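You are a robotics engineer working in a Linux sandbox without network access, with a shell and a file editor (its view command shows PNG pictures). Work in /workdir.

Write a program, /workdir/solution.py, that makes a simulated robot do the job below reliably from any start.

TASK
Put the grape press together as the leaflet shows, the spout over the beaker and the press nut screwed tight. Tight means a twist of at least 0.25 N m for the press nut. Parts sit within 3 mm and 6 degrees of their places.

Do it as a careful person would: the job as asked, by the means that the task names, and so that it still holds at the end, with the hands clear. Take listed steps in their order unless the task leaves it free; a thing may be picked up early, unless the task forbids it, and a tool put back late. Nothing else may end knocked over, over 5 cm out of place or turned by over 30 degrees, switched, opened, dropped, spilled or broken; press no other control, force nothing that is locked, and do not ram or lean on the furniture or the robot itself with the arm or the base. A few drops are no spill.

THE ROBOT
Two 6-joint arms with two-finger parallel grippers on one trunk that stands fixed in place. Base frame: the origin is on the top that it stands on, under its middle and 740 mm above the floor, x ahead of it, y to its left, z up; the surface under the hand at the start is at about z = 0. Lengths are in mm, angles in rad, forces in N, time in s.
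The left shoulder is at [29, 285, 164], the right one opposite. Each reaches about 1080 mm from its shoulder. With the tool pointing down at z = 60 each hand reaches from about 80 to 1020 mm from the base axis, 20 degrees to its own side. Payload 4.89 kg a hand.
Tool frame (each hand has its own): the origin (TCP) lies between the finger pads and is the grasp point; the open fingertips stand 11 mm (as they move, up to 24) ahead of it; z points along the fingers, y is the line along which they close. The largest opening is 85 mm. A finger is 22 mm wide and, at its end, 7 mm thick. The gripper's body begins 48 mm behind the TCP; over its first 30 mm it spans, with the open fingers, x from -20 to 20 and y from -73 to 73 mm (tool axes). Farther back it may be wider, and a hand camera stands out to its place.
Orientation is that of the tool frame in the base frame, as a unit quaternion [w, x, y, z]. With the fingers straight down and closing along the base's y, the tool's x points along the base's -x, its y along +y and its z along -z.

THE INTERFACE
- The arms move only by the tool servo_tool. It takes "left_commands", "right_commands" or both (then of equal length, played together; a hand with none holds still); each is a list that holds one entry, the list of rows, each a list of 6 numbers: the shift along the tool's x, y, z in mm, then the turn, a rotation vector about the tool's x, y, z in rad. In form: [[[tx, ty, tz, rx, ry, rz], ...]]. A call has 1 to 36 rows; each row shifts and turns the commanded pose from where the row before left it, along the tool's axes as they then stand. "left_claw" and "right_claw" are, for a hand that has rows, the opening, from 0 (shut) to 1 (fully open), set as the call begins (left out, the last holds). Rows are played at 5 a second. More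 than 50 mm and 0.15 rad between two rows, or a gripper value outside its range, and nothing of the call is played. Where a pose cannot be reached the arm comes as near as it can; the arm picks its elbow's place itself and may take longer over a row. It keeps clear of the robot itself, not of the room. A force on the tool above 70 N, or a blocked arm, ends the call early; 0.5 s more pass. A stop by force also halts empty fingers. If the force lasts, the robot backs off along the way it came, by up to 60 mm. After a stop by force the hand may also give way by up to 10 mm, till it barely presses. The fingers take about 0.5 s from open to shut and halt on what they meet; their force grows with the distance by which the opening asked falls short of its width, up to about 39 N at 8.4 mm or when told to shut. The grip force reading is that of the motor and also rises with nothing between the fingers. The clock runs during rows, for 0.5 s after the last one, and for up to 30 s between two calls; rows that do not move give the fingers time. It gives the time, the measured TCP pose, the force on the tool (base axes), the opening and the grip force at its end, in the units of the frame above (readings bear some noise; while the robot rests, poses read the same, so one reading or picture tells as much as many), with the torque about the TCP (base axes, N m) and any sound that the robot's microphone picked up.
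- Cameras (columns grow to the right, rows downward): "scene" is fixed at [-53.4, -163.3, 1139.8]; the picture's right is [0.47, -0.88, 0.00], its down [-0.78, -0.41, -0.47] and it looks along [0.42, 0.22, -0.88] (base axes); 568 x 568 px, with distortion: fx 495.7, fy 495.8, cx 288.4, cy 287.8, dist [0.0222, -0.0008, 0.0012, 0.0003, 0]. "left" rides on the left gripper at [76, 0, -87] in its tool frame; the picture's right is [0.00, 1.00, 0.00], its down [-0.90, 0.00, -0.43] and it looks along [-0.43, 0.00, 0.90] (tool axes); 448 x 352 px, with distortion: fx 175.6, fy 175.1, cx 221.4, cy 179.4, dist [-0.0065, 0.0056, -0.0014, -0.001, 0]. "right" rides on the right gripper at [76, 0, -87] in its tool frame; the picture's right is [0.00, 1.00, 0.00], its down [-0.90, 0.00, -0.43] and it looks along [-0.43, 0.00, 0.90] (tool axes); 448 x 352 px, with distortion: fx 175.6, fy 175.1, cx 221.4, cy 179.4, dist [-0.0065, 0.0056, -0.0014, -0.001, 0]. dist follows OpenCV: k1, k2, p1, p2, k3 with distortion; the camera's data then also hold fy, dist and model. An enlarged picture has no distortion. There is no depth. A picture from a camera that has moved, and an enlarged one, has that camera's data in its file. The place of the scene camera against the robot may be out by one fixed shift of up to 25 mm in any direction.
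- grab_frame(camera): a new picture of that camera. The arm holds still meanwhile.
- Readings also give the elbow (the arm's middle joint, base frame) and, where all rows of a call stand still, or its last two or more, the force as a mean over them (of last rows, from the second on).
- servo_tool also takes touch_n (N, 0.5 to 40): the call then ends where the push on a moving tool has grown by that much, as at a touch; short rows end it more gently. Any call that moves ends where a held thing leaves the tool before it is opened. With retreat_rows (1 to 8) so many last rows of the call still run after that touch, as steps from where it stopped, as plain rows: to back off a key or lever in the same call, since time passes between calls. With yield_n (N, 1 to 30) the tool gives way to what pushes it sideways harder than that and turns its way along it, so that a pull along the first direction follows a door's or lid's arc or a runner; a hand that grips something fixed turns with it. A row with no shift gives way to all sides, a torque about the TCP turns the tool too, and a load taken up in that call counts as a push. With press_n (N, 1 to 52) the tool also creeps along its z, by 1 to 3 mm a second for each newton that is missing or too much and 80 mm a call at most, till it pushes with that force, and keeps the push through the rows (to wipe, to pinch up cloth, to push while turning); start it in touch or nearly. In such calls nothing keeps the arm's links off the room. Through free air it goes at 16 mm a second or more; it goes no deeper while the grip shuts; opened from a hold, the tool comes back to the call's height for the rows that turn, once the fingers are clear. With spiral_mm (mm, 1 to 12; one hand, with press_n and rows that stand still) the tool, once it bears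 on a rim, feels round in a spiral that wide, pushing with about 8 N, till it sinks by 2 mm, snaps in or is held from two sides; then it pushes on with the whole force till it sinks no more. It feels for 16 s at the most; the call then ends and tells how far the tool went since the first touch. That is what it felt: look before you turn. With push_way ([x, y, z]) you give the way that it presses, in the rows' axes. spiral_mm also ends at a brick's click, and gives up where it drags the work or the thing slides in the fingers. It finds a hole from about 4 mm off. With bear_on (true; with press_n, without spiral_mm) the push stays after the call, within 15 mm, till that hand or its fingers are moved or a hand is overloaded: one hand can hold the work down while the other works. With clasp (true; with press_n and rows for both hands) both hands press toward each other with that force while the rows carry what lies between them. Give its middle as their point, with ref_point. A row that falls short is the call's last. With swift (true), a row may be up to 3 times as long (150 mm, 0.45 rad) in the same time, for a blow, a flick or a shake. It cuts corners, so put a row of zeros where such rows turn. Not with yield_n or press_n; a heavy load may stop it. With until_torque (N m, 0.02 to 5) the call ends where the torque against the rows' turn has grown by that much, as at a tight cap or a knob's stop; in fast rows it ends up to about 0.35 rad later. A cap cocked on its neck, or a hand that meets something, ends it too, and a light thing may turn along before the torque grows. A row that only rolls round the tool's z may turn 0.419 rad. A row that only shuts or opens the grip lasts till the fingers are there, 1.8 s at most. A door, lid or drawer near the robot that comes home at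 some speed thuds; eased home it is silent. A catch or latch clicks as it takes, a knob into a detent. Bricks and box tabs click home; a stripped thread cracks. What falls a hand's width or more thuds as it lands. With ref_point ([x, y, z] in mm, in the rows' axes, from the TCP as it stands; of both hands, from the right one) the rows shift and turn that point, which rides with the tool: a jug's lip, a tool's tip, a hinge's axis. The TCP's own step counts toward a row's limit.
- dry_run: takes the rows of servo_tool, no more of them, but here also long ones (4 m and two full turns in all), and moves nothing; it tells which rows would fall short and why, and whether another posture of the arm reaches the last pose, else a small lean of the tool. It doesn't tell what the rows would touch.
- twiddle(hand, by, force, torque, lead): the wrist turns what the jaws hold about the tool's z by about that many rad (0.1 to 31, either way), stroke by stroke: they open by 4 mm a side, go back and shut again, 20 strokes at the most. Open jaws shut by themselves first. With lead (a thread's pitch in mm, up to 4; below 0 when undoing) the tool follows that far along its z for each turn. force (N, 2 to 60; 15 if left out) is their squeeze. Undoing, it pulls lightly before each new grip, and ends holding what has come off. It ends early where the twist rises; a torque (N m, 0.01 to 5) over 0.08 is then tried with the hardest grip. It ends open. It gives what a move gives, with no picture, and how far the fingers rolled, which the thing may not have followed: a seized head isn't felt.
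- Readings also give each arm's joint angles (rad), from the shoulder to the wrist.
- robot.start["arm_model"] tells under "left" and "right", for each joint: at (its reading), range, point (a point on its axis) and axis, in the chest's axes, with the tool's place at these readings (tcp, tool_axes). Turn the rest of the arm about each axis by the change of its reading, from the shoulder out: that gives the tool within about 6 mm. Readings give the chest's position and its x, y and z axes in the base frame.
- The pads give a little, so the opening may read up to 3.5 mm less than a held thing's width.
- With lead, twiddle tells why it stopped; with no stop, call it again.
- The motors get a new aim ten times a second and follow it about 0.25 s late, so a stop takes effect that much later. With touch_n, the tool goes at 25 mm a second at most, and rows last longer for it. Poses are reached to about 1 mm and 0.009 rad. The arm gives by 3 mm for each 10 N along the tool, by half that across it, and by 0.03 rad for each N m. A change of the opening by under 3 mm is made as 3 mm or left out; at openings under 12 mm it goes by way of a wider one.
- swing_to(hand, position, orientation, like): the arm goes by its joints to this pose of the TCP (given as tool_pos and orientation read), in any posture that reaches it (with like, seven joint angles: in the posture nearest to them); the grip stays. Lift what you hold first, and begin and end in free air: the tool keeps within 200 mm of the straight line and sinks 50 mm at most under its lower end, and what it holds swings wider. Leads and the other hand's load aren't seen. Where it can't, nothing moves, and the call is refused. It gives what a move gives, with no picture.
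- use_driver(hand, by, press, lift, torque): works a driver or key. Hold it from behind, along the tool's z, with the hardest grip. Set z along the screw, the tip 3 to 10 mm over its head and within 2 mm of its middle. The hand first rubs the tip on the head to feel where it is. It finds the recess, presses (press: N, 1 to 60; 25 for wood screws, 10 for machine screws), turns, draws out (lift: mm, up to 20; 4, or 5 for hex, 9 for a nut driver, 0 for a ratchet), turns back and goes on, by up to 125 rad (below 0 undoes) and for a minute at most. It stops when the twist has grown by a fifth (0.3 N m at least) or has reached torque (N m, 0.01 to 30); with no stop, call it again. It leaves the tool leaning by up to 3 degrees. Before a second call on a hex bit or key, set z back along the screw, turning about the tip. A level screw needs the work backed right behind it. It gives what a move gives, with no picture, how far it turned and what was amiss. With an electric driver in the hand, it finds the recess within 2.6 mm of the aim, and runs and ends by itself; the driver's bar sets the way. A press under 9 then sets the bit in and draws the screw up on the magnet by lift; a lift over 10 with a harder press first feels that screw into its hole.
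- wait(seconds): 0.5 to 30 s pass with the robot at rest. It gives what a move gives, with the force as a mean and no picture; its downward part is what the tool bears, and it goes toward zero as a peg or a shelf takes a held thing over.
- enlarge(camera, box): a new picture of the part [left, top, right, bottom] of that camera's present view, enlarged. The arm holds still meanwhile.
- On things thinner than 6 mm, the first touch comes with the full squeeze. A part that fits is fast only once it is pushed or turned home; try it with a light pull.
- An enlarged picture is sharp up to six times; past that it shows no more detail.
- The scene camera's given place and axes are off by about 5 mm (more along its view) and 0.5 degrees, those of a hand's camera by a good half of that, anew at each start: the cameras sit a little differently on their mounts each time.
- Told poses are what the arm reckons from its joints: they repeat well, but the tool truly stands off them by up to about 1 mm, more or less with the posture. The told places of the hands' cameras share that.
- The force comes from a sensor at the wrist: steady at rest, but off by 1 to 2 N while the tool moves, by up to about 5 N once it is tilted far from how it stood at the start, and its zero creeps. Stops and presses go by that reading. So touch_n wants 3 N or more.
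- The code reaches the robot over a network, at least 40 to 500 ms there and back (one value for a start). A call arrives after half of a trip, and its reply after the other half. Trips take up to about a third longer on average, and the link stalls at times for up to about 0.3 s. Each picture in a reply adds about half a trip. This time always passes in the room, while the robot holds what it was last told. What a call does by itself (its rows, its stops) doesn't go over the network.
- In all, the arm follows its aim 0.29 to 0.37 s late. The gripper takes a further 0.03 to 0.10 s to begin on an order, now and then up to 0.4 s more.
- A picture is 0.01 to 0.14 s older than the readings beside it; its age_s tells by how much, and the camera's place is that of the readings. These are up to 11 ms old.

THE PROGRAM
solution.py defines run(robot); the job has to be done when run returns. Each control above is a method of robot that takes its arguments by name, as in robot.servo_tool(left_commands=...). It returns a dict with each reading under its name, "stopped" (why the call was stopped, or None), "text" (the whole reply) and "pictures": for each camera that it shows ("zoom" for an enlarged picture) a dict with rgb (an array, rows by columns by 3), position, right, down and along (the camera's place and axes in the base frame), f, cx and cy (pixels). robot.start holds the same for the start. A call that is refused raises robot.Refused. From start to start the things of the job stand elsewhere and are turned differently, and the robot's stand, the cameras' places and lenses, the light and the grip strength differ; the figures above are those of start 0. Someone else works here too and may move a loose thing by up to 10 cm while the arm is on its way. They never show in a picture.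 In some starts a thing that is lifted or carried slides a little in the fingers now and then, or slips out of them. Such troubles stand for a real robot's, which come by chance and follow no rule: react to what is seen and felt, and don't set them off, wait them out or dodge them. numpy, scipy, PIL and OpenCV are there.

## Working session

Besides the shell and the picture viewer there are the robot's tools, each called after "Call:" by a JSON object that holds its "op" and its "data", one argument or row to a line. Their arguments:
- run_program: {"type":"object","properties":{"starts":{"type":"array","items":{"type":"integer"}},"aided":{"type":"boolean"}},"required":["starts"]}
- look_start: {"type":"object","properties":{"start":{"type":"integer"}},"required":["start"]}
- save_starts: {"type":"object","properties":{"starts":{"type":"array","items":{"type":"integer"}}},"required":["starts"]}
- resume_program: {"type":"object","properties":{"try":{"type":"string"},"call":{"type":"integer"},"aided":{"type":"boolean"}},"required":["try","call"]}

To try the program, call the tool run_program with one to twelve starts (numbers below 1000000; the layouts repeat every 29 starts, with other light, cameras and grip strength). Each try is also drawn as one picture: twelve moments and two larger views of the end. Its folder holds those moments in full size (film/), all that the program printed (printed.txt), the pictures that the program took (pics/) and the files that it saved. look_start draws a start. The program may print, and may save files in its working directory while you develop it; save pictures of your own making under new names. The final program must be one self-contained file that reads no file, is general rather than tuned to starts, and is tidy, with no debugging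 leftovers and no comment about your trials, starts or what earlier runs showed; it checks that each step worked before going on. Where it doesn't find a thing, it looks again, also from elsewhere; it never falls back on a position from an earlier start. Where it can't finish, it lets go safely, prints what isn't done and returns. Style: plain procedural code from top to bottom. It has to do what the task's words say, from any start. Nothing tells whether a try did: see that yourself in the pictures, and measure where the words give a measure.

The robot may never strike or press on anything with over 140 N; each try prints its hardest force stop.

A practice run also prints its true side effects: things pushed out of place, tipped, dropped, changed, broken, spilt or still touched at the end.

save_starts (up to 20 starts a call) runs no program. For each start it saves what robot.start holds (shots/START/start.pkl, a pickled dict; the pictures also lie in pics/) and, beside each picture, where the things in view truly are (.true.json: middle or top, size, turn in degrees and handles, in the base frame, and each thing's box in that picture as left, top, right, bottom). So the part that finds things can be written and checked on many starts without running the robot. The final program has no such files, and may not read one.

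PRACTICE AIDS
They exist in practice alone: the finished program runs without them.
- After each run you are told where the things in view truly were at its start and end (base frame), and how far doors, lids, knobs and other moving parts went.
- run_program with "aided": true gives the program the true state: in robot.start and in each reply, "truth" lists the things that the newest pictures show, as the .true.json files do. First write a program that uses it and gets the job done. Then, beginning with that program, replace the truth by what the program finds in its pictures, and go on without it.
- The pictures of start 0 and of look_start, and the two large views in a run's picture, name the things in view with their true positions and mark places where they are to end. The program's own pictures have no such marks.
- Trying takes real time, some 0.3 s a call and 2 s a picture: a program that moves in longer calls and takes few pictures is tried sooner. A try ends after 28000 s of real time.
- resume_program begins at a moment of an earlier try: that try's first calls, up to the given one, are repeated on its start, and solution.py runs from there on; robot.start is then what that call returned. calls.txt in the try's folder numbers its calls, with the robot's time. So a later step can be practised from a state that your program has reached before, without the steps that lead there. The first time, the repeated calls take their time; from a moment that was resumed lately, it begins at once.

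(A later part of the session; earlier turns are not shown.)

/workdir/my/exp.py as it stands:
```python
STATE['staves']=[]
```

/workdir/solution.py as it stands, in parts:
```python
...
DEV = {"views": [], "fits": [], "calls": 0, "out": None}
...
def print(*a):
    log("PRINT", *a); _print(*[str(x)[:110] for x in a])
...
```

```bash
cd /workdir && ls runs/046_start112 && cat runs/046_start112/printed.txt && cut -c1-200 runs/046_start112/log.txt | grep -v settle | head -80
```

```text
calls.txt
dev.pkl
film
film.png
log.txt
pics
printed.txt
solution.py
state_19.pkl
[0 t1760] === STEP 19 nut 0
[2 t1762] loose v0 nut1.4(318,101)
[2 t1762] sight nut left [323.8  78.6  36. ]
[5 t1766] fit#0 nut v[1] s0.80 [344.6  64.9  14.2] tilt95.8 d[ 20.8 -13.6   0.2] rv[-95.5  -6.6  -2.6]
[8 t1775] fit#1 nut v[1, 2] s0.53 [344.7  64.9  18.4] tilt95.4 d[ 0.5 -4.2 -0.4] rv[ 0.4  0.2 -2.1]
[8 t1775] fit#2 nut v[1, 2] s0.77 [343.1  95.7  19.3] tilt98.4 d[0.  3.8 1.4] rv[13.9 -0.1  0.2]
[8 t1775] fit#3 nut v[1, 2] s0.18 [340.2  68.   19.5] tilt84.1 d[-4.1  2.   0.9] rv[-0.5  0.2  3.5]
[10 t1775] plan left nut STOPGAP w0 tilt1.7 c40.4 dry2 cpu2.9 at[420.1  88.4  43.6] z[ 0.  -0.6 -0.8] roll1.4 strain0.0 put[340.1  88.3  43.6] z[ 0.  -0.6 -0.8] roll1.3
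[16 t1808] play left n11 opNone {'touch_n': 4.0} -> [426.1  88.5  38.2] F[-1.4 -0.6  0.1] M[0.06, -0.17, 0.14] w0.0 g29.4  
[18 t1813] play left n18 opNone {'touch_n': 12.0} -> [340.   88.8  43.9] F[-0.3  0.   0.2] M[0.0, -0.11, 0.09] w0.0 g29.7  
[20 t1816] play left n1 op10.0 {} -> [345.8  88.6  68.3] F[-1.3  0.2 -1.3] M[-0.14, -0.17, 0.11] w10.0 g0.1  
[26 t1823] fit#4 stand v[4] s0.84 [390.2 -29.   -0.1] tilt0.1 d[ 0.7  0.7 -0.2] rv[-0.  -0.1  0. ]
[29 t1826] fit#5 nut v[3, 5] s0.19 [395.2 -32.4 211.2] tilt1.9 d[-5.6  2.3 -3.8] rv[ 2.1 -0.3 36.7]
[31 t1833] loose v6 nut1.4(294,98)
[31 t1833] sight nut left [290.3  75.9  36. ]
[34 t1837] fit#6 nut v[7] s0.79 [271.   93.5  21.9] tilt99.8 d[-19.3  17.6   7.9] rv[99.7 -3.8  2.1]
[37 t1846] fit#7 nut v[7, 8] s0.73 [270.8  93.5  22.7] tilt101.5 d[-0.2  0.8 -0.1] rv[1.9 0.9 4.1]
[37 t1846] fit#8 nut v[7, 8] s0.58 [269.5  62.6  18.7] tilt86.1 d[-1.1 -2.4  1. ] rv[-7.7 -0.  -0.1]
[37 t1846] fit#9 nut v[7, 8] s0.28 [270.5  85.5  19.8] tilt93.6 d[-0.4  1.1 -4.5] rv[-14.6  -8.2   9. ]
[39 t1846] plan left nut STOPGAP w24 tilt1.8 c19.1 dry2 cpu2.1 at[266.9  79.7  48.9] z[ 0.1  0.1 -1. ] roll-0.8 strain0.0 put[376.3 269.9  58.9] z[ 0.   0.1 -1. ] roll-0.1
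[42 t1869] fit#10 nut v[9] s0.77 [269.3  93.7  22.1] tilt101.2 d[-1.6 -0.4 -0.1] rv[-0.3 -0.1  0.1]
[45 t1874] play left n5 opNone {'touch_n': 5.0} -> [264.8  80.2  48.5] F[ 0.8 -0.2 -0.8] M[0.03, 0.08, 0.05] w38.1 g0.0  
[46 t1876] play left n1 op0.0 {} -> [264.9  80.   48.6] F[ 0.8 -0.2 -1.2] M[0.08, 0.08, 0.05] w24.1 g36.8  
[53 t1897] play left n12 opNone {'touch_n': 4.0} -> [376.2 269.3  63.4] F[ 0.5  0.3 -3.2] M[-0.03, 0.06, 0.04] w24.1 g36.8 stopped in row 10 (left hand): the force on the tool changed by as much as wa
[54 t1898] play left n1 op34.1 {} -> [376.2 269.3  63.4] F[ 0.6  0.  -1.1] M[0.01, 0.07, 0.03] w34.8 g0.1  
[60 t1905] fit#11 stand v[11] s0.78 [389.2 -29.5  -0. ] tilt0.2 d[-0.3  0.2 -0.1] rv[0.  0.  0.1]
[63 t1908] fit#12 nut v[10, 12] s0.22 [384.4 -31.5 207.4] tilt3.6 d[ 5.2  1.5 -7.7] rv[ -4.5  -1.5 143.2]
[65 t1914] loose v13 nut1.7(401,281)
[65 t1914] sight nut left [401.  280.5  36. ]
[68 t1916] fit#13 nut v[14] s0.83 [380.8 284.5  34.3] tilt99.9 d[-20.2   4.   20.3] rv[99.8  5.3 -5.9]
[71 t1922] fit#14 nut v[14, 15] s0.74 [380.5 284.5  32.6] tilt99.3 d[-0.1 -1.7  0.3] rv[  -0.7   -1.  -178.8]
[71 t1922] fit#15 nut v[14, 15] s0.61 [380.9 253.5  30.2] tilt97.5 d[-0.4  2.7  1.1] rv[16.9 -0.2  1.7]
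[71 t1922] fit#16 nut v[14, 15] s0.30 [383.7 273.9  35.1] tilt86.9 d[-2.9  4.5 -6. ] rv[ 6.  -2.1 -3.3]
[73 t1922] plan left nut STOPGAP w10 tilt0.4 c9.5 dry2 cpu6.5 at[350.3 258.6  50.4] z[-0.1  0.5 -0.9] roll-0.5 strain0.0 put[293.6 318.6  47.3] z[-0.4  0.7 -0.7] roll2.1
[76 t1945] fit#17 nut v[16] s0.68 [380.4 283.2  33.1] tilt98.8 d[-0.1  0.7  1.2] rv[-0.4 -0.9 -0.2]
[78 t1950] play left n5 opNone {'touch_n': 5.0} -> [350.4 257.6  51.3] F[ 1.1  1.2 -1.6] M[-0.01, 0.13, 0.11] w24.1 g0.2  
[79 t1950] play left n1 op0.0 {} -> [350.4 257.5  51.3] F[ 1.   1.5 -1.7] M[0.02, 0.1, 0.11] w10.0 g36.8  
[87 t1970] play left n12 opNone {'touch_n': 4.0} -> [294.2 319.4  48.1] F[ 1.2  2.8 -4.3] M[0.01, 0.16, 0.27] w10.0 g37.0 stopped in row 11 (left hand): the force on the tool changed by as much as was
[88 t1971] play left n1 op20.0 {} -> [294.2 319.4  48. ] F[ 1.   2.7 -2.1] M[-0.03, 0.19, 0.25] w20.0 g0.3  
[94 t1978] fit#18 stand v[18] s0.85 [389.8 -29.   -0.2] tilt0.1 d[ 0.3  0.6 -0.2] rv[-0.  -0.1  0.1]
[97 t1980] fit#19 nut v[17, 19] s0.23 [397.3 -26.9 209.4] tilt5.5 d[-7.7 -3.1 -5.7] rv[-4.2  3.4  0.9]
[99 t1989] loose v20 nut3.3(259,314)
[99 t1989] sight nut left [259.4 314.3  36. ]
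[102 t1991] fit#20 nut v[21] s0.88 [259.3 313.4   7.3] tilt0.8 d[-0.2 -0.9 -6.7] rv[-0.6  0.5 34.3]
[105 t1997] fit#21 nut v[21, 22] s0.86 [259.6 313.7  14.2] tilt0.4 d[0.3 0.  7. ] rv[ 0.2 -0.3  0. ]
[105 t1997] fit#22 nut v[21, 22] s0.60 [259.5 314.2  45.2] tilt178.7 d[ 0.1 -0.3  1.1] rv[-0.9 -0.1 -0. ]
[105 t1997] fit#23 nut v[21, 22] s0.55 [260.1 313.3  20.5] tilt177.3 d[ 0.2  0.7 -2.3] rv[ 2.8 -0.6 -0.1]
[107 t1997] plan left nut c2.0 dry2 cpu0.4 at[263.8 314.6  46.9] z[-0.4 -0.1 -0.9] roll-0.0 strain0.1 put[392.8 -32.8 247.8] z[-0.3  0.3 -0.9] roll-0.0
[110 t2013] fit#24 nut v[23] s0.91 [260.2 313.6  14.7] tilt0.3 d[ 0.4 -0.4  0.4] rv[-0.  -0.2 -0.2]
[112 t2017] play left n6 opNone {'touch_n': 5.0} -> [264.3 314.7  46.8] F[-0.1  0.5 -1.4] M[-0.05, 0.05, 0.06] w44.4 g0.1  
[113 t2018] play left n1 op0.0 {} -> [264.2 314.6  47.1] F[-0.7  0.1 -0.3] M[-0.04, 0.05, 0.08] w29.6 g36.5  
[118 t2025] fit#25 nut inhand v[24] s0.79 [-10.6  -0.   31. ] tilt153.9 d[ 0.2 -0.1  0.1] rv[-0.1 -0.3 -0.9]
[122 t2032] play left n9 opNone {'touch_n': 5.0} -> [393.4 -32.6 247.5] F[ 1.   1.2 -4.7] M[-0.15, 0.15, 0.13] w29.6 g36.7 stopped in row 9 (left hand): the force on the tool changed by as much as was
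[123 t2033] play left n1 op39.6 {} -> [393.4 -32.7 247.5] F[ 0.5  1.7 -1.5] M[-0.14, 0.1, 0.12] w40.0 g0.0  
[129 t2037] fit#26 stand v[26] s0.71 [389.1 -30.1   0.2] tilt0.2 d[-0.4 -0.5  0.2] rv[0.  0.  0.1]
[132 t2040] fit#27 nut v[25, 27] s0.82 [389.8 -30.4 213.7] tilt0.1 d[-0.2  0.4 -1.4] rv[  0.   -0.  164.4]
[134 t2049] play left n3 opNone {'touch_n': 6.0} -> [390.  -30.5 246.6] F[-0.3  0.1 -1.1] M[0.01, -0.06, 0.03] w44.4 g0.1  
[135 t2051] play left n1 op0.0 {} -> [390.  -30.3 246.9] F[ 0.   0.  -1.2] M[0.02, -0.02, 0.01] w31.4 g36.5  
[136 t2053] play left n8 opNone {'press_n': 4, 'until_torque': 0.15} -> [389.6 -30.3 246.3] F[-0.2  1.   3.2] M[-0.01, 0.05, 0.07] w31.4 g36.3  
[138 t2058] play left n2 opNone {'touch_n': 6.0} -> [389.5 -30.  246.9] F[-0.2  0.3 -0.8] M[-0.01, -0.05, 0.03] w44.0 g0.1  
[139 t2060] play left n1 op0.0 {} -> [389.6 -30.1 247.2] F[-0.1  0.4 -0.8] M[-0.03, -0.05, 0.03] w31.4 g36.6  
[140 t2063] play left n12 opNone {'press_n': 4, 'until_torque': 0.15} -> [389.9 -29.9 246.4] F[-0.5  0.5  3.8] M[0.05, 0.19, 0.06] w31.4 g36.7  
[142 t2068] play left n2 opNone {'touch_n': 6.0} -> [389.  -29.7 245.6] F[ 0.  -0.1 -0.8] M[0.02, -0.03, 0.01] w43.7 g0.1  
[143 t2070] play left n1 op0.0 {} -> [389.6 -30.2 246.1] F[ 3.  -0.6  0.9] M[0.06, -0.07, 0.0] w31.4 g36.5  
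[144 t2073] play left n12 opNone {'press_n': 4, 'until_torque': 0.15} -> [389.9 -30.  245.3] F[ 3.3 -0.2  3.3] M[0.06, 0.04, 0.06] w31.4 g36.3  
[146 t2078] play left n2 opNone {'touch_n': 6.0} -> [389.8 -29.4 244.8] F[-0.4 -0.1 -1. ] M[0.02, -0.08, 0.03] w44.0 g0.1  
[147 t2080] play left n1 op0.0 {} -> [389.9 -29.8 244.8] F[ 0.6 -0.6 -0.3] M[-0.07, -0.12, 0.02] w31.4 g36.8  
[148 t2083] play left n12 opNone {'press_n': 4, 'until_torque': 0.15} -> [389.6 -30.2 244.1] F[-0.3 -3.4  3.5] M[0.02, 0.14, 0.05] w31.4 g36.5  
[150 t2088] play left n2 opNone {'touch_n': 6.0} -> [389.6 -29.5 244.4] F[-0.4  0.2 -1.5] M[-0.03, -0.09, 0.02] w44.0 g0.1  
[151 t2090] play left n1 op0.0 {} -> [389.9 -29.8 244.8] F[ 1.9 -1.4 -0.4] M[-0.07, -0.06, 0.02] w31.1 g37.4  
[152 t2093] play left n12 opNone {'press_n': 4, 'until_torque': 0.15} -> [389.6 -30.3 243.7] F[ 0.4 -2.9  3.6] M[-0.06, 0.04, 0.06] w31.1 g37.4  
[154 t2098] play left n2 opNone {'touch_n': 6.0} -> [389.6 -29.4 242.9] F[ 0.   0.3 -0.8] M[-0.04, -0.04, 0.03] w43.7 g0.0  
[155 t2100] play left n1 op0.0 {} -> [389.9 -29.9 243.4] F[ 3.3 -3.6 -1.3] M[-0.15, -0.12, 0.03] w31.4 g36.7  
[156 t2103] play left n12 opNone {'press_n': 4, 'until_torque': 0.15} -> [389.5 -30.3 242.6] F[-0.1 -2.3  3.4] M[-0.05, 0.08, 0.07] w31.4 g36.3  
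[158 t2108] play left n2 opNone {'touch_n': 6.0} -> [389.9 -29.2 241.3] F[-0.4 -0.3 -0.7] M[0.05, -0.07, 0.03] w44.0 g0.1  
[159 t2110] play left n1 op0.0 {} -> [390.2 -29.4 241.7] F[-0.3  0.5 -0.6] M[-0.09, -0.06, 0.02] w31.4 g36.6  
[160 t2113] play left n12 opNone {'press_n': 4, 'until_torque': 0.15} -> [389.5 -30.2 241. ] F[ 0.  -4.   2.5] M[0.04, 0.11, 0.06] w31.4 g36.7  
[162 t2118] play left n2 opNone {'touch_n': 6.0} -> [389.7 -29.6 241.1] F[ 0.3 -0.1 -1.1] M[0.03, 0.02, 0.03] w44.0 g0.0  
[163 t2119] play left n1 op0.0 {} -> [389.8 -30.1 241.6] F[ 3.7 -2.  -0.9] M[0.09, -0.02, 0.02] w31.4 g36.9  
[164 t2122] play left n12 opNone {'press_n': 4, 'until_torque': 0.15} -> [389.8 -30.3 240.8] F[-1.1  1.1  3.9] M[0.01, -0.04, 0.07] w31.4 g37.2  
```

View /workdir/runs/046_start112/film.png

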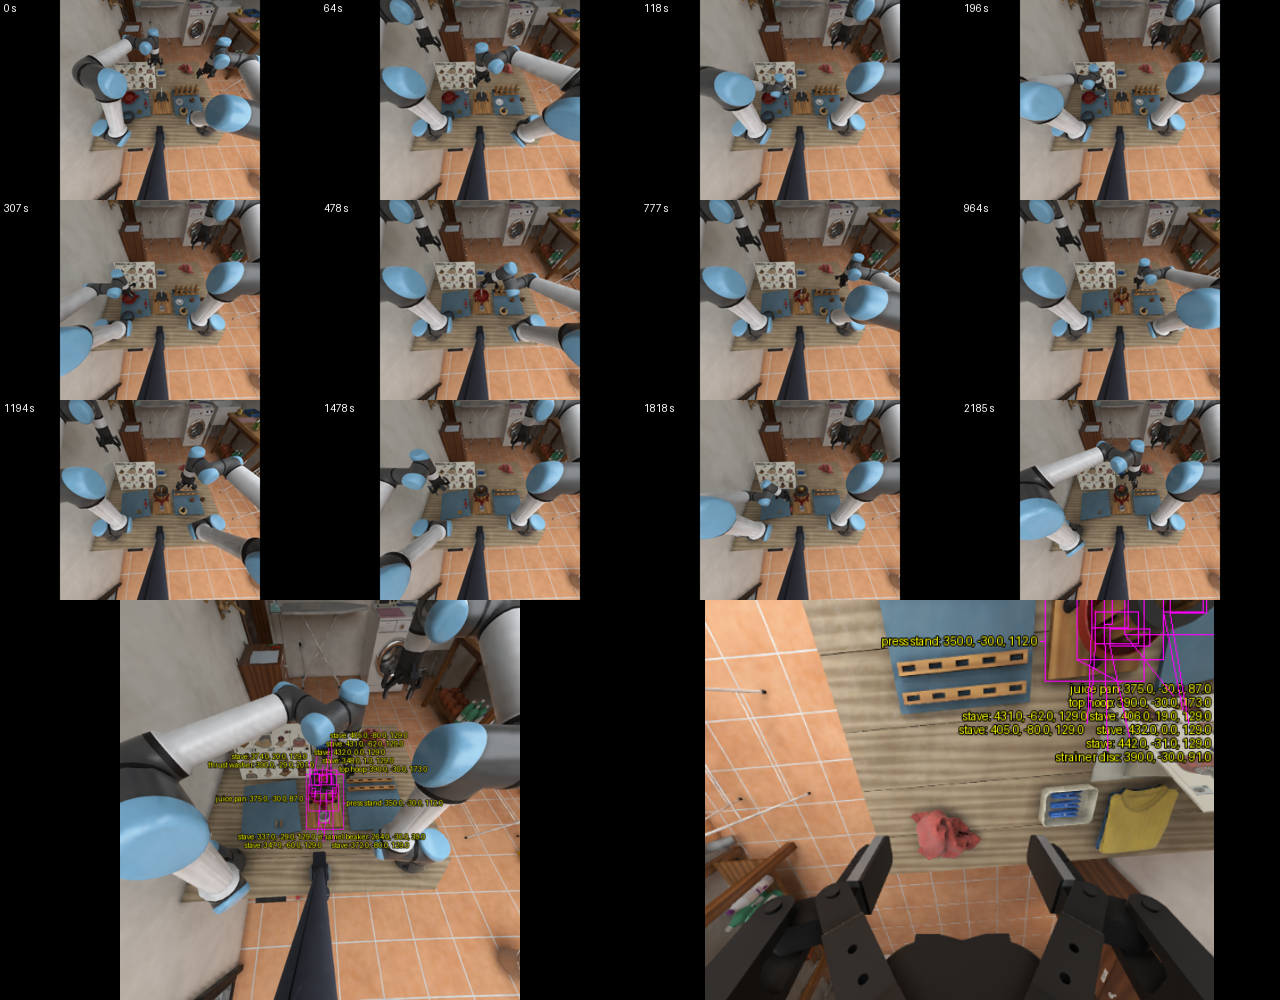

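```bash
cd /workdir && cp final_045.py solution.py && cut -c1-170 runs/046_start112/log.txt | grep -v settle | tail -14; ls -d runs/*_start{2,31,60,89,118}/state_18.pkl 2>/dev/null; ls shots | tr '\n' ' '; cat build.py; cat runs/045_start118/printed.txt; wc -l runs/045_start118/calls.txt
```

```text
[178 t2158] play left n2 opNone {'touch_n': 6.0} -> [388.8 -29.9 237.1] F[-0.4  0.1 -1.1] M[0.0, -0.07, 0.01] w44.8 g0.1  
[179 t2159] play left n1 op0.0 {} -> [389.4 -30.4 237.8] F[-0.2  0.5  0.4] M[0.1, 0.13, -0.03] w31.4 g36.9  
[180 t2162] play left n12 opNone {'press_n': 4, 'until_torque': 0.15} -> [389.9 -29.8 236.9] F[2.5 3.9 3.8] M[0.03, 0.01, 0.06] w31.4 g36.9  
[182 t2168] play left n2 opNone {'touch_n': 6.0} -> [389.1 -30.  236.9] F[-0.3 -0.1 -1.5] M[0.03, -0.08, 0.02] w44.0 g0.0  
[183 t2169] play left n1 op0.0 {} -> [389.6 -30.4 237.2] F[ 0.3 -3.6 -1. ] M[-0.11, -0.11, 0.05] w31.4 g37.3  
[184 t2171] play left n12 opNone {'press_n': 4, 'until_torque': 0.15} -> [389.8 -30.3 237.7] F[0.9 0.3 0.6] M[-0.11, 0.06, 0.0] w29.2 g37.2 stopped in row 8 (left hand): 
[185 t2172] play left n3 opNone {} -> [389.8 -30.2 237.7] F[-0.2  0.8  2.1] M[-0.2, 0.11, 0.07] w29.2 g36.5  
[186 t2174] play left n6 opNone {'press_n': 4, 'until_torque': 0.15} -> [389.8 -30.3 237.6] F[ 0.5  0.  -0.7] M[0.0, -0.05, -0.29] w29.2 g37.0 stopped in row 2 (left hand
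[187 t2175] play left n3 opNone {} -> [389.8 -30.2 237.7] F[-0.7  0.6 -1. ] M[-0.06, -0.06, 0.43] w29.2 g36.5  
[188 t2176] play left n3 opNone {} -> [389.8 -30.2 237.7] F[-0.9  0.6 -1. ] M[-0.07, -0.14, 0.48] w29.2 g37.1  
[189 t2177] play left n1 op39.2 {} -> [389.7 -30.2 237.7] F[-0.2  0.3 -1. ] M[-0.04, -0.05, 0.01] w39.6 g0.1  
[195 t2182] fit#28 stand v[29] s0.86 [388.8 -29.3  -0.1] tilt0.2 d[-0.7  0.3 -0.1] rv[0.1 0.1 0.2]
[198 t2185] fit#29 nut v[28, 30] s0.81 [389.2 -30.1 203.8] tilt0.3 d[-0.4 -0.1  0.2] rv[  0.2   0.1 136. ]
[198 t2185] end; real 837 s
runs/035_start31/state_18.pkl
runs/039_start60/state_18.pkl
0 1 10 11 12 13 14 15 16 17 18 19 2 20 21 22 23 24 25 26 27 28 29 3 30 31 32 33 34 35 36 37 38 39 4 5 6 7 8 9 # usage: build.py final | dev [last] [run_dir step]
import sys,glob,pickle,re
a=sys.argv[1:]
s=''.join(open(f).read().rstrip()+'\n\n\n' for f in sorted(glob.glob('/workdir/src/[a-y]_*.py'))).rstrip()+'\n'
if a[0] in('dev','exp'):
    exp=open('/workdir/my/exp.py').read() if a[0]=='exp' else None
    s+=open('/workdir/src/z_dev.py').read()
    s+=f"\nLAST={a[1] if len(a)>1 else 99}\n"
    if len(a)>2:
        st=pickle.load(open(f'{a[2]}/state_{a[3]}.pkl','rb'))
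        import numpy as np
        st['lens']={h:{**st['lens'][h],'rgb':np.zeros((352,448,0))} for h in ('left','right')}
        s+=f"RESUME=({a[3]},{pickle.dumps(st)!r})\n"
        print(re.search(r'\[(\d+) t\d+\] === STEP '+a[3]+' ',open(a[2]+'/log.txt').read())[0])
    else: s+="RESUME=None\n"
    import os
    s+=f"EXP={exp!r}\nDROPS={os.environ.get('DROPS','{}')}\nSEED={os.environ.get('SEED',0)}\n"
open('/workdir/solution.py','w').write(s)
compile(s,'solution.py','exec')
stave: the right hand was stopped in row 5 (right hand): the held thing left the tool; the commanded pose is now the measured one
washer: the left hand was stopped in row 10 (left hand): the held thing left the tool; the commanded pose is now the measured one
washer: the washer was not found
washer: the washer was not found
washer: the washer was not found
washer: the washer was not found
washer: the washer was not found
washer: the washer was not found
washer: the washer was not found
washer: the washer was not found
washer: the washer was not found
washer: the washer was not found
washer: the washer was not found
washer: the washer was not found
washer: the washer was not found
Stopped: the washer could not be put in its place. Not done: washer, nut.
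1721 runs/045_start118/calls.txt
```

```bash
cd /workdir && cat src/d_look.py
```

```text
# ---------------------------------------------------------------- looking

def take_picture(hand, box):
    reply = call("enlarge", camera=hand, box=[int(round(edge)) for edge in box])
    return make_view(hand, reply["pictures"]["zoom"], tool_pose(hand), opening_of(hand))


def look(hand, point, radius):
    """An enlarged picture of what lies within the radius of a point."""
    lens = STATE["lens"][hand]
    rows, columns = lens["rgb"].shape[:2]
    x, y, z = moved(inverse(camera_pose(hand, tool_pose(hand))), point)
    high = np.clip(lens["f"] * radius * length((x, y, z)) / z ** 2, rows / 12, rows / 2)
    wide = high * columns / rows
    column = np.clip(lens["cx"] + lens["f"] * x / z, wide, columns - wide)
    row = np.clip(lens["cy"] + lens["f"] * y / z, high, rows - high)
    return take_picture(hand, (column - wide, row - high, column + wide, row + high))


def overview(hand, x, y):
    """A wide picture of the table from high above this place."""
    park(other_hand(hand))
    travel(hand, shift(x, y, 400.0) @ DOWN, opening=FULL_OPENING)
    middle = STATE["lens"][hand]["cx"]
    return take_picture(hand, (middle - 130, 0, middle + 130, 204))


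def behind_press(hand, point, sight):
    """Whether the press hides a point beside it along this line of sight."""
    offset = (point - place_of(STATE["stand"][hand]))[:2]
    aside = [length(offset + sight[:2] * max(0.0, height - point[2]) / sight[2]) for height in (0, 100, 180)]
    return aside[0] > 70 and (aside[1] < min(100, aside[0]) or aside[2] < 85)


def look_down_on(hand, point, radius, earlier=(), slant=0.0):
    """Looks at a point from about this slant, and from well aside of the earlier views."""
    park(other_hand(hand))
    here, choices, point = tool_pose(hand), [], np.array(point, float)
    sights = [unit(place_of(camera_pose(view["hand"], view["tool"])) - point) for view in earlier]
    height, spread = max(VIEW_HEIGHT, point[2] + 90), max(0.42, 1.4 * slant)
    for dx, dy in np.mgrid[-200:201:40, -200:201:40].reshape(2, -1).T:
        for roll in {-2.3, -1.6, -0.8, 0.0, 0.8, 1.6, 2.3, round(roll_of(hand, here), 1)}:
            tool = tool_at(hand, (point[0] + dx, point[1] + dy, height), roll=roll)
            camera = camera_pose(hand, tool)
            x, y, z = moved(inverse(camera), point)
            framed = abs(x) < 0.6 * z and max(-0.75 * z, 1.1 * radius - z) < y < 0.05 * z - 0.5 * radius
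            if framed and tool[0, 3] > MAST_REACH and strain(hand, tool) < MOST_STRAIN:
                sight = unit(place_of(camera) - point)
                cost = abs(np.arccos(sight[2]) - slant) + 3 * strain(hand, tool) + abs(roll - roll_of(hand, here)) / 8
                cost += apart(tool, here) / 1500 + behind_press(hand, point, sight)
                choices.append((cost + sum(5 * max(0.0, spread - length(sight - old)) for old in sights), tool))
    for _, tool in sorted(choices, key=lambda choice: choice[0])[:120:4]:
        if in_reach(hand, route(hand, here, tool)):
            travel(hand, tool, opening=FULL_OPENING)
            return look(hand, point, radius)
    raise RuntimeError("no viewpoint is in reach")


def look_around(hand, point, radius):
    """Views of a point from three sides."""
    views = []
    for _ in range(3):
        views.append(look_down_on(hand, point, radius, views, slant=0.35))
    return views


def press_bodies(hand, board=False):
    """The outlines of the press, of the beaker in its recess and maybe of the board, to be left out of a search."""
    names = [name for name, _ in STATE["fitted"]]
    bodies = [np.vstack([circle(85 if "pan" in names else 62, z, 12)[0] for z in (65, 100)] +
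                        [circle(70 if "stave" in names else 25, 205, 12)[0]])]
    if "beaker" in names:
        bodies.append(np.vstack([circle(38, z, 12)[0] for z in (15, 100)]) + [RECESS_X + 8, 0, 0])
    if board:
        bodies.append([(x, y, BOARD_TOP) for x in (-185, 105) for y in (-105, 105)])
    return [moved(STATE["stand"][hand], body) for body in bodies]


def find_stand():
    """Finds the stand roughly, from above: by its colours or, with parts on it, near where it was."""
    for x, y in ((350, 50), (450, 150), (330, 200), (450, -50)):
        view = overview("left", x, y)
        starts = [(shift(*pose[:2, 3]), 180, 12) for _, pose in spots(LOOKS["stand"], view, [], 2)]
        for start, swing, reach in [(STATE["stand"]["left"], 42, 110)] if STATE["fitted"] else starts:
            guesses = [start @ turn(z=angle) for angle in np.radians(np.arange(-swing, swing, 6))]
            pose, _ = best_fit("stand", guesses, [view], reach, (10, 10, 3, 0.002, 0.002, 0.1), keep=3)
            if support("stand", pose, view, fitted_parts(pose)[1:]) > (0.45 if STATE["fitted"] else 0.6):
                return shift(z=-pose[2, 3]) @ pose
    raise RuntimeError("the press stand was not found")


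def calibrate(hand, pose):
    """Looks at the stand from many sides, and solves for its pose and for the camera's place on the hand."""
    park(other_hand(hand))
    x, y, _ = place_of(pose)
    STATE["stand"][hand], wide, close = pose, [], []
    if not STATE["fitted"]:
        STATE["mount"][hand] = np.zeros(6)
    for dy, roll in ((110, 0.0), (0, -2.1), (0, 0.0), (0, 2.1), (-110, 0.0)):
        tools = [tool_at(hand, (x + dx, y + dy * side_of(hand), 280.0), roll=roll) for dx in (0, 40, 80)]
        tool = next((tool for tool in tools if in_reach(hand, [tool])), None)
        if tool is not None:
            travel(hand, tool, opening=FULL_OPENING)
            wide.append(look(hand, moved(pose, (0, 0, 100)), 135 if STATE["fitted"] else 95))
            if dy == 0:
                close.append(look(hand, moved(pose, (0, 0, 212)), 20))
    if len(close) < 2:
        raise RuntimeError("the stand is out of reach")
    loose = (10, 10, 0.3, 0.001, 0.001, 0.1)
    for views, reaches in ((wide, (24, 16, 10, 6, 4, 3)), (wide + close, (8, 5, 3, 3))):
        pose = refine("stand", pose, views, loose, reaches, fitted_parts(pose)[1:], calibrate=not STATE["fitted"])
    if np.mean([support("stand", pose, view, fitted_parts(pose)[1:]) for view in wide]) < 0.5:
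        raise RuntimeError("the stand could not be measured")
    STATE["stand"][hand] = pose


def measure_stand():
    """Finds the stand and measures it with both hands."""
    for tries_left in (2, 1, 0):
        try:
            calibrate("left", find_stand())
            return calibrate("right", STATE["stand"]["left"])
        except TROUBLES:
            if not tries_left:
                raise


def stand_is_there(hand, load=()):
    """Whether a new picture shows the stand where it was measured; load is what the hand holds."""
    stand = STATE["stand"][hand]
    view = look(hand, moved(stand, (-30, 0, 50)), 150)
    others = [*fitted_parts(stand)[1:], *load]
    pose, score = best_fit("stand", [stand], [view], 0, (5, 5, 0.3, 0.001, 0.001, 0.03), others)
    return score > 0.2 and apart(pose, stand) < 4


def find_wall():
    """The y of the table's left edge, where a wall may stand."""
    note_colour_cast(overview("left", 370, 330))
    rows, columns = STATE["lens"]["left"]["rgb"].shape[:2]
    view = take_picture("left", (columns / 2, 0, columns, rows / 2))
    grid = np.stack(np.mgrid[200:460:4.0, NEAREST_WALL - 40:800:4.0], -1)
    table = plan_of(view, likeness(colour_features(view), "table"), grid, 0.0).mean(0)
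    beyond = (table < 0.4 * table.max()) & (np.arange(len(table)) > np.argmax(table))
    return max(NEAREST_WALL, grid[0, np.argmax(beyond), 1] - 5)


def note_loose_parts(hand, view):
    """Keeps the places of the parts that lie about in a view, to stay clear of them."""
    middle = place_of(camera_pose(hand, view["tool"]))[:2]
    seen = [part for part in STATE["loose"] if length(part[2][:2, 3] - middle) > 230]
    left = [name for name, _ in STEPS[1 + len(STATE["fitted"]):] if name in LOOKS]
    for name in set(left):
        for score, pose in spots(LOOKS[name], view, press_bodies(hand, board=True), left.count(name)):
            pose, limbs = shift(*pose[:2, 3], MAT_TOP), {"pan": SPOUT, "nut": NUT_BAR}.get(name)
            if score > 1:
                seen.append((score, name, red_way(view, pose, np.arange(0, 6.3, 0.1), limbs) if limbs else pose))
    STATE["loose"] = []
    for score, name, pose in sorted(seen, key=lambda part: -part[0]):
        if name in left and all(apart(pose, part[2]) > 40 for part in STATE["loose"]):
            STATE["loose"].append((score, name, pose))
            left.remove(name)


def note_mat(hand, view):
    """Keeps the outline of the mat on a hand's side, and its bare spots, each with the radius that is clear."""
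    grid = plan_grid(view)
    mat = plan_of(view, likeness(colour_features(view), "mat"), grid, MAT_TOP) > 0.05
    mat &= side_of(hand) * (grid[..., 1] - STATE["stand"][hand][1, 3]) > 0
    room = 2 * cv2.distanceTransform(mat.astype(np.uint8), cv2.DIST_L2, 3)
    seen = [(float(room[peak]), shift(*grid[peak], MAT_TOP)) for peak in peaks_of(room, grid, 6) if room[peak] > 35]
    if seen:
        solid = cv2.morphologyEx(mat.astype(np.uint8), cv2.MORPH_OPEN, np.ones((5, 5), np.uint8)) > 0
        STATE["clear"][hand] = seen
        STATE["mats"][hand] = cv2.boxPoints(cv2.minAreaRect(grid[solid].astype(np.float32)))


def guesses_at(name, rough, tilts):
    """Poses in which a part may lie about a rough pose: upright, or at these tilts."""
    turns = [turn(z=np.radians(a)) for a in {"pan": range(0, 36, 6), "nut": range(0, 180, 8)}.get(name, (0,))]
    turns += [turn(z=np.radians(a)) @ turn(x=tilt) for tilt in tilts for a in range(0, 360, 30 if tilt < 1 else 15)]
    if name == "nut":
        turns += [each @ turn(x=side) for each in turns for side in (1.57, -1.57)]
    x, y, half = *rough[:2, 3], SIZES[name][1] / 2
    return [shift(x, y, foot + half) @ each @ shift(z=-half) for each in turns for foot in (MAT_TOP, 2.0, MAT_TOP + 11)]


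def measure(hand, name, rough, tilts):
    """The pose of a part near a rough pose from two close views, and its support."""
    if rough[1, 3] * side_of(hand) < -100:
        hand = other_hand(hand)
    others, loose = [*fitted_parts(STATE["stand"][hand]), ("bars", STATE["rack"])], (10, 10, 5, 0.15, 0.15, 0.15)
    radius = max(SIZES[name][0], SIZES[name][1] / 2)
    views = [with_cover(look_down_on(hand, place_of(rough), radius + 35))]
    pose, score = best_fit(name, guesses_at(name, rough, tilts), views, 35, loose, others)
    if score < 0.3:
        return pose, score
    rough = shift(*middle_of(name, pose))
    views.append(look_down_on(hand, place_of(rough), radius + 22, views))
    pose, score = best_fit(name, [pose] + guesses_at(name, rough, tilts), views, 8, loose, others, keep=10)
    if name == "pan":
        pose, score = best_fit(name, [red_way(views[1], pose, SOCKET_ANGLES, SPOUT)], views, 0, loose, others)
    if name == "beaker" and tilt_of(pose) > 1:
        pose = best_in_colour(views[0], [pose, end_for_end(name, pose)], "blue", SHAPES[name]["tubes"][0][0])
        pose, score = best_fit(name, [pose], views, 4, loose, others)
    if name == "nut":
        # It looks much the same when it is turned over about its bar or about its foot.
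        flipped = [pose @ shift(z=2 * height) @ turn(x=np.pi) for height in (NUT_BAR[0][2], 2)]
        fits = [(pose, score)] + [best_fit(name, [each], views, 4, loose, others) for each in flipped]
        pose, score = max(fits, key=lambda fit: fit[1])
    return pose, score


def survey_side(hand, place=OVERVIEWS[0]):
    """An overview of a hand's side of the table, with notes taken of what lies there."""
    view = overview(hand, place[0], side_of(hand) * place[1])
    note_loose_parts(hand, view)
    if place == OVERVIEWS[0]:
        note_mat(hand, view)
    return view


def likely_places(name, view):
    """Where a view suggests that a part lies, as (score, pose): upright, or on its side near where it was lost."""
    bodies = press_bodies(view["hand"])
    fallen = spots(FALLEN_LOOKS[name], view, bodies, 5) if name in FALLEN_LOOKS else []
    fallen = [(score * np.exp(-length(pose[:2, 3] - STATE["released"][:2]) / 120), pose) for score, pose in fallen]
    places = spots(LOOKS[name], view, bodies, 2) + sorted(fallen, key=lambda place: -place[0])[:2]
    return [(score if pose[0, 3] < WORK_DEPTH + 70 else score / 2, pose) for score, pose in places]


def sightings(name, hand):
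    """Yields (hand, rough pose) for where a part may lie: on this hand's side first, the doubtful ones last."""
    doubtful = []
    for hand, place in itertools.product((hand, other_hand(hand)), OVERVIEWS):
        for score, rough in likely_places(name, survey_side(hand, place)):
            if score > 0.6:
                yield hand, rough
            else:
                doubtful.append((score, hand, rough))
    scores, places = np.array([each[0] for each in doubtful]), np.array([place_of(each[2]) for each in doubtful])
    for index in best_apart(scores, places, 1, 8):
        yield doubtful[index][1:]


def find_part(name, hand):
    """The pose of a part that lies about, or else of one that leans on something."""
    for tilts in (TILTS[name], STEEP_TILTS):
        fits = []
        for looker, rough in sightings(name, hand):
            try:
                fits.append(measure(looker, name, rough, tilts))
            except TROUBLES as trouble:
                print(f"{name}: {trouble}")
            if any(score > 0.55 for _, score in fits):
                break
        pose, score = max(fits, key=lambda fit: fit[1], default=(None, 0.0))
        if score > 0.5:
            return pose
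    raise RuntimeError(f"the {name} was not found")


def find_rack():
    """Finds the rack, taking every slot to hold a stave. Gives the hand that saw it."""
    loose = (15, 15, 0.5, 0.002, 0.002, 0.1)
    for hand, (x, y) in itertools.product(HANDS[::-1], ((470, 230), (560, 330), (400, 130))):
        view = overview(hand, x, side_of(hand) * y)
        guesses = rack_guesses(view, press_bodies(hand, board=True))
        guesses += [] if STATE["rack"] is None else [STATE["rack"]]
        fits = [best_fit(name, guesses, [view], 35, loose, keep=3) for name in ("rack", "bars")]
        rack, score = max(fits, key=lambda fit: fit[1])
        if score > 0.45:
            STATE["rack"], STATE["staves"] = rack, [rack @ shift(*place) for place in RACK_PLACES]
            return hand
    raise RuntimeError("the rack of staves was not found")


def staves_missing():
    fitted = [name for name, _ in STATE["fitted"]].count("stave")
    return fitted + len(STATE["staves"]) + len(STATE["strays"]) < len(RACK_PLACES)


def stave_in_slot(views, slot):
    """The pose of the stave that stands or leans in a slot of the rack, or None."""
    leans = itertools.product(np.arange(-0.14, 0.15, 0.014), np.arange(-0.09, 0.1, 0.03), (-1, 0, 1))
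    guesses = np.array([slot @ shift(0, aside, 9) @ turn(x, y) @ shift(z=41) for x, y, aside in leans])
    scores, bars = stave_scores(views, guesses[:, :3, 3], guesses[:, :3, :3]), [("bars", STATE["rack"])]
    pose = guesses[np.argmax(scores)] @ shift(z=-50)
    pose = refine("stave", pose, views, (0.9, 0.9, 0.3, 0.01, 0.01, 0.005), (4, 3, 3), bars)
    return pose if scores.max() * np.median([support("stave", pose, view, bars) for view in views]) > 0.1 else None


def resting_poses(pose):
    """The poses in which a nearly level stave lies flat or on its edge on the table, a mat, the board or the rack."""
    under = cells(moved(pose, [(0, 0, z) for z in range(10, 91, 5)]))
    ground = max(ground_map(0.0)[under].max(), height_map([("bars", STATE["rack"])])[under].max(),
                 min(height_map([("stand", STATE["stand"]["right"])])[under].max(), BOARD_TOP))
    heading = np.arctan2(pose[1, 2], pose[0, 2])
    level = shift(*middle_of("stave", pose)[:2], ground) @ turn(z=heading) @ turn(y=np.pi / 2)
    return [shift(z=half) @ level @ turn(z=roll) @ shift(z=-STAVE_SIZE[2] / 2)
            for half, roll in zip(STAVE_SIZE / 2, (0, np.pi / 2)) if abs(pose[2, 2]) < 0.1]


def nearer_hand(place):
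    return "left" if place[1] > 150 else "right"


def note_stray(middle):
    """Looks closely about this point for a stave that is not known yet. Keeps it, and tells whether there is one."""
    hand = nearer_hand(middle)
    views, things = look_around(hand, middle, 80), fitted_parts(STATE["stand"][hand]) + loose_things()
    others = [thing for thing in things if thing[0] in ("stand", "pan", "stave", "bars")]
    score, pose = stray_staves(views, things)[0]
    fits = [(0.0, refine("stave", pose, views, (2, 2, 2, 0.03, 0.03, 0.03), (4, 3, 3), others))]
    fits += [(0.06, refine("stave", rest, views, (2, 2, 0.3, 0.004, 0.004, 0.03), (6, 4, 3), others))
             for rest in resting_poses(pose)]
    fits = [([bonus + support("stave", pose, view, others) for view in views], pose) for bonus, pose in fits]
    supports, pose = max(fits, key=lambda fit: sum(fit[0]))
    found = score > 0.35 and np.median(supports) > 0.5
    STATE["strays"] += [pose] * int(found)
    return found


def note_strays(views):
    """Searches wide views for the staves that are missing."""
    while staves_missing():
        likely = stray_staves(views, fitted_parts(STATE["stand"][views[0]["hand"]]) + loose_things())
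        if not any(score > 0.25 and note_stray(middle_of("stave", rough)) for score, rough in likely):
            break


def take_stock():
    """Looks anew where the staves are that are not fitted yet: in the rack, or wherever they have fallen."""
    views = look_around(find_rack(), moved(STATE["rack"], (0, 0, 60)), 170)
    for view in views:
        add_clues(view, [("bars", STATE["rack"])])
    STATE["staves"] = [pose for slot in STATE["staves"] if (pose := stave_in_slot(views, slot)) is not None]
    earlier, STATE["strays"] = STATE["strays"], []
    if staves_missing():
        survey_side("right")
    for pose in earlier:
        if staves_missing():
            note_stray(middle_of("stave", pose))
    note_strays(views)
    near = [STATE["released"][:2], STATE["stand"]["right"][:2, 3]]
    far = itertools.product((130, 300, 460, 620), range(-500, 401, 180))
    far = sorted(far, key=lambda place: length(place - near[0]))
    for index, place in enumerate(near + far):
        if staves_missing() and (index < len(near) or not STATE["staves"] + STATE["strays"]):
            try:
                note_strays(look_around(nearer_hand(place), (*place, 50), 170))
            except TROUBLES as trouble:
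                print(f"stave: {trouble}")


def find_staves(in_doubt):
    """The poses of the staves that may be taken next. Any that has fallen into the press has to come out first."""
    if in_doubt or not STATE["staves"]:
        take_stock()
    if not STATE["staves"] + STATE["strays"]:
        raise RuntimeError("a stave that is missing from the rack was not found")
    middles = [moved(inverse(STATE["stand"]["right"]), middle_of("stave", pose)) for pose in STATE["strays"]]
    on_press = [pose for pose, middle in zip(STATE["strays"], middles)
                if length(middle[:2]) < 100 and middle[2] > PLATFORM_TOP]
    return on_press or STATE["staves"] + STATE["strays"]
```

```bash
cd /workdir && awk 'length>120' src/[a-e]*.py; python3 build.py final && python3 - <<'E'
import ast,re
s=open('solution.py').read()
t=ast.parse(s)
names=[n.name for n in t.body if isinstance(n,ast.FunctionDef)]
for n in t.body:
    if isinstance(n,ast.Assign):
        for x in ast.walk(n.targets[0]):
            if isinstance(x,ast.Name): names.append(x.id)
print([n for n in names if len(re.findall(r'\b'+n+r'\b',s))<2])
print(len(s.splitlines()), re.findall(r'open\(|pickle|truth|DEV',s))
E
python3 -m pyflakes solution.py 2>&1 | head; cat src/a_head.py
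```

```text
[]
2081 []
python3.13: No module named pyflakes
"""Puts the grape press together as its leaflet shows.

Order: beaker, juice pan, strainer disc, ten staves, top hoop, pressing plate,
two spacer blocks, thrust washer, press nut.

The hand cameras are first calibrated on the press stand. Each part is then found
by its colour, measured by fitting its edges, gripped, measured again in the
fingers, lowered until it is felt to sit, and checked in a new picture.

Lengths are in mm and angles in rad. Poses are 4 x 4 matrices in the base frame.
"""
import itertools

import cv2
import numpy as np
from scipy.spatial.transform import Rotation

# The hands.
HANDS = ("left", "right")
DOWN = np.diag([-1.0, 1.0, -1.0, 1.0])
CAMERA_PLACE = np.array([76.0, 0.0, -87.0])
CAMERA_AXES = np.array([[0.0, 1.0, 0.0], [-0.9028, 0.0, -0.43], [-0.43, 0.0, 0.9028]]).T
FULL_OPENING = 85.0
UPPER_ARM, FOREARM, WRIST_LENGTH, WRIST_STEP, WRIST_OFFSET = 425.0, 392.0, 242.0, 100.0, 127.0
STILL = [0.0] * 6
PARK = (600.0, 340.0, 440.0)
# The places (x, and y toward the hand's side) from which a hand looks over the table; the first shows its mat.
OVERVIEWS = ((370, 330), (210, 220), (520, 260), (370, 60), (400, 420), (680, 280))
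VIEW_HEIGHT, HOVER, RUN_UP = 295.0, 50.0, 6.0
PALM_LIMIT = 179.0
MOST_STRAIN = 1.3
# The foot of each arm has a collar of this radius and top, under which a flat part can lie.
COLLAR_RADIUS, COLLAR_TOP = 104.0, 80.0

# Up to this x the hands would be close to the robot's mast.
MAST_REACH = 110.0
# Beyond this x stand the leaflet and other things, which are taken to be this high.
WORK_DEPTH, UNKNOWN_TOP = 490.0, 235.0
# The y at which a wall is taken to stand until the table's edge has been seen.
NEAREST_WALL = 560.0

# The stand: its frame is on the table under the spindle, the beaker's recess at -x.
MAT_TOP, BOARD_TOP, PLATFORM_TOP, SPINDLE_TOP = 14.0, 19.0, 73.0, 225.0
BOARD_MIDDLE = (-40.25, 0.0, BOARD_TOP)
RECESS_X, RECESS_FLOOR = -125.5, 16.0
PAN_RADIUS, SOCKET_RADIUS, SOCKET_FLOOR = 78.0, 52.2, 78.5
SOCKET_ANGLES = np.radians(np.arange(0, 360, 36))
STAVE_SIZE, CHAMFER = np.array([26.0, 9.0, 100.0]), 1.5
SPOUT = [(x, y, 20) for x in (86, 92, 98, 103) for y in (-7, 0, 7)]
NUT_BAR = [(x, 0, 16) for x in (-53, -40, -27, 27, 40, 53)]
RACK_TOP = 32.0
RACK_PLACES = [(x, y) for y in (-27.5, 27.5) for x in (-112.0, -56.0, 0.0, 56.0, 112.0)]

# Outlines (radius, height) of the round parts, each standing on its foot.
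OUTLINES = {
    "beaker": [(0, 0), (26, 3), (26, 42.5), (23.6, 42.5), (23.6, 3.8), (0, 3.8)],
    "pan": [(6.5, 0), (77.2, 0), (78.1, 24.5), (74.7, 24.7), (75, 4), (13, 4.5), (13, 8.6), (6.5, 8.7)],
    "strainer": [(6.7, 0), (42, 0), (42, 3), (12, 3), (12, 17), (6.7, 17)],
    "hoop": [(61.4, 0.5), (64, 0.5), (64, 18), (47.3, 18), (47.6, 16), (58, 15)],
    "plate": [(6.7, 0), (42, 1.5), (42, 13.8), (22, 13.8), (16, 14), (16, 54.8), (6.7, 54.9)],
    "block": [(6.7, 0), (24.9, 1.5), (24.9, 20.4), (23.5, 22), (6.7, 22)],
    "washer": [(6.7, 0), (20, 1), (20, 4.9), (6.7, 4.9)],
    "nut": [(6.3, 0), (16, 0), (16, 3.5), (14, 3.5), (14, 23.7), (6.3, 23.7)],
    "stand": [(0, 67), (60, 67), (60, 73), (6, 73), (6, 221), (4, 225), (0, 225)],
}

# Colours as log(red / green), log(blue / green) and log(green), each with its spread,
# taken from the mean of the mat's and the table's.
COLOURS = {
    "mat": ((-0.19, 0.16, -0.07), (0.08, 0.08, 0.6)),
    "table": ((0.19, -0.16, 0.07), (0.06, 0.07, 0.6)),
    "red": ((1.0, -0.07, -0.8), (0.35, 0.15, 0.7)),
    "brass": ((0.33, -0.82, 0.15), (0.13, 0.2, 0.7)),
    "iron": ((0.06, 0.04, -0.65), (0.08, 0.08, 0.3)),
    "steel": ((0.08, 0.0, 0.4), (0.07, 0.07, 0.6)),
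    "enamel": ((0.06, -0.01, 0.0), (0.07, 0.07, 0.6)),
    "blue": ((-0.1, 0.5, -0.4), (0.13, 0.25, 0.6)),
    "oak": ((0.36, -0.39, 0.0), (0.08, 0.09, 0.5)),
    "shaded oak": ((0.42, -0.42, -0.8), (0.06, 0.1, 0.3)),
    "birch": ((0.26, -0.35, 0.35), (0.06, 0.08, 0.3)),
    "walnut": ((0.39, -0.19, -0.7), (0.1, 0.08, 0.35)),
    "hole": ((0.1, 0.0, -2.0), (0.4, 0.4, 0.7)),
}

# How each thing looks from above: the score of a plain sighting, the height that it is sought at, and
# rings (colour, inner radius, outer radius, height) that have that colour or, with "not", lack it.
LOOKS = {
    "stand": (0.1, 73, [("iron", 15, 52, 73), ("oak", 72, 90, 19)]),
    "beaker": (0.08, 58, [("enamel", 0, 19, 58), ("blue", 21, 28, 58), ("not enamel", 45, 60, 30)]),
    "pan": (0.45, 30, [("red", 15, 72, 30), ("not red", 88, 100, 30)]),
    "strainer": (0.45, 25, [("steel", 16, 38, 17), ("not steel", 48, 58, 17), ("not steel", 0, 5, 31)]),
    "hoop": (0.4, 30, [("iron", 50, 62, 30), ("not iron", 0, 38, 20), ("not iron", 74, 84, 20)]),
    "plate": (0.35, 30, [("birch", 26, 39, 28), ("not birch", 0, 15, 40), ("not birch", 50, 60, 20)]),
    "block": (0.06, 32, [("walnut", 9, 21, 32), ("hole", 0, 6, 32), ("not walnut", 36, 46, 25)]),
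    "washer": (0.25, 25, [("brass", 9, 17, 25), ("not brass", 25, 32, 25)]),
    "nut": (0.2, 36, [("red", 8, 14, 36), ("not red", 24, 40, 30), ("not red", 0, 4, 36)]),
}

# The same for the parts that look quite different once they have fallen on their side.
FALLEN_LOOKS = {
    "beaker": (0.3, 40, [("steel", 0, 18, 45), ("not steel", 34, 44, 30)]),
    "plate": (0.35, 40, [("birch", 0, 16, 45), ("not birch", 50, 60, 30)]),
    "block": (0.4, 40, [("walnut", 0, 10, 45), ("not walnut", 36, 46, 30)]),
}

# The tilts at which a part may lie when it is propped on an edge or has fallen over, and when it leans on something.
TILTS = {"beaker": (0.25, 0.5, 1.57), "pan": (), "strainer": (0.3,), "hoop": (0.2,), "plate": (0.3, 2.1),
         "block": (0.25, 0.5, 1.57), "washer": (0.25,), "nut": ()}
STEEP_TILTS = (0.55, 0.8, 1.05, 1.3)

# Boxes, each given by two corners, that belong to a thing besides its outline.
BOXES = {
    "stand": [((-176, -95, 0), (95, 95, BOARD_TOP)), ((-91, -20, 94), (-85, 20, 94))],
    "pan": [((76, -12, 24), (106, 12, 24))],
    "nut": [((-62, -8, 8), (62, 8, 24))],
    "stave": [((-13, -4.5, 0), (13, 4.5, 100))],
    "bars": [((-135, y - 12, 0), (135, y + 12, 18)) for y in (-27.5, 27.5)],
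}

# The turns about its axis (in degrees) with which a part is the same, and those with which it goes on its seat.
AROUND = range(0, 360, 15)
SAME_TURNS = {"pan": (0,), "stave": (0, 180), "nut": (0, 180)}
SEAT_TURNS = {"pan": (0,), "stave": (0, 180), "hoop": range(18, 360, 36)}
REVERSIBLE = ("stave", "block", "washer")

# How much wider than a part the fingers come to it, and how much wider they leave it.
LEEWAY = {"beaker": (16, 10), "pan": (10, 9), "strainer": (14, 8), "stave": (11, 5), "hoop": (12, 7),
          "plate": (14, 6), "block": (14, 6), "washer": (14, 8), "nut": (14, 10)}

# What it costs to bring the hand within these margins beside and above other things.
MARGINS = ((2, -2, 20.0), (6, 2, 2.0), (12, 6, 1.0), (20, 12, 0.5))
MAP_CORNER, MAP_SIZE, MAP_CELL = (-100.0, -800.0), (450, 800), 2.0

# The radius and the height of each part.
SIZES = {"beaker": (27, 47), "pan": (106, 26), "strainer": (42, 17), "stave": (14, 100), "hoop": (64, 18),
         "plate": (42, 55), "block": (25, 22), "washer": (20, 5), "nut": (62, 24)}

# The heights of the parts' feet on the stand; that of the nut is where its thread takes.
SEAT_HEIGHTS = {"pan": 73.5, "strainer": 82.5, "hoop": 164.0, "plate": 100.0, "block": 155.0, "washer": 199.0,
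                "nut": 215.0}
NUT_TIGHT_HEIGHT, NUT_PITCH, NUT_TWIST = 203.5, 1.75, 0.45

STEPS = [("stand", 0), ("beaker", 0), ("pan", 0), ("strainer", 0), *[("stave", k) for k in range(10)], ("hoop", 0),
         ("plate", 0), ("block", 0), ("block", 1), ("washer", 0), ("nut", 0)]

# What a step may run into: a failed check, or a picture that cannot be worked on.
TROUBLES = (RuntimeError, ValueError, cv2.error)

STATE = {}


# ---------------------------------------------------------------- poses

def shift(x=0.0, y=0.0, z=0.0):
    pose = np.eye(4)
    pose[:3, 3] = x, y, z
    return pose


def turn(x=0.0, y=0.0, z=0.0):
    pose = np.eye(4)
    pose[:3, :3] = cv2.Rodrigues(np.array([x, y, z], float))[0]
    return pose


def turned_about(pose, point, vector):
    return shift(*point) @ turn(*vector) @ shift(*-np.asarray(point)) @ pose


def turn_of(pose):
    return Rotation.from_matrix(pose[:3, :3]).as_rotvec()


def place_of(pose):
    return pose[:3, 3].copy()


def moved(pose, points):
    return np.asarray(points, float) @ pose[:3, :3].T + pose[:3, 3]


def inverse(pose):
    return np.linalg.inv(pose)


def length(vector):
    return float(np.linalg.norm(vector))


def unit(vector):
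    return np.asarray(vector, float) / length(vector)


def heading_of(pose):
    return float(np.arctan2(pose[1, 0], pose[0, 0]))


def tilt_of(pose):
    return float(np.arccos(np.clip(pose[2, 2], -1, 1)))


def apart(pose, other):
    return length(place_of(pose) - place_of(other))


def angle_between(pose, other):
    return length(turn_of(inverse(pose) @ other))


def circle(radius, height, count):
    angles = (np.arange(count) + 0.5) * 2 * np.pi / count
    points = np.stack([radius * np.cos(angles), radius * np.sin(angles), np.full(count, float(height))], 1)
    return points, np.stack([-np.sin(angles), np.cos(angles), np.zeros(count)], 1)


def segment(start, end, spacing=4.0):
    start, end = np.array(start, float), np.array(end, float)
    count = max(3, int(length(end - start) / spacing))
    points = start + np.outer((np.arange(count) + 0.5) / count, end - start)
    return points, np.tile((end - start) / length(end - start), (count, 1))
```

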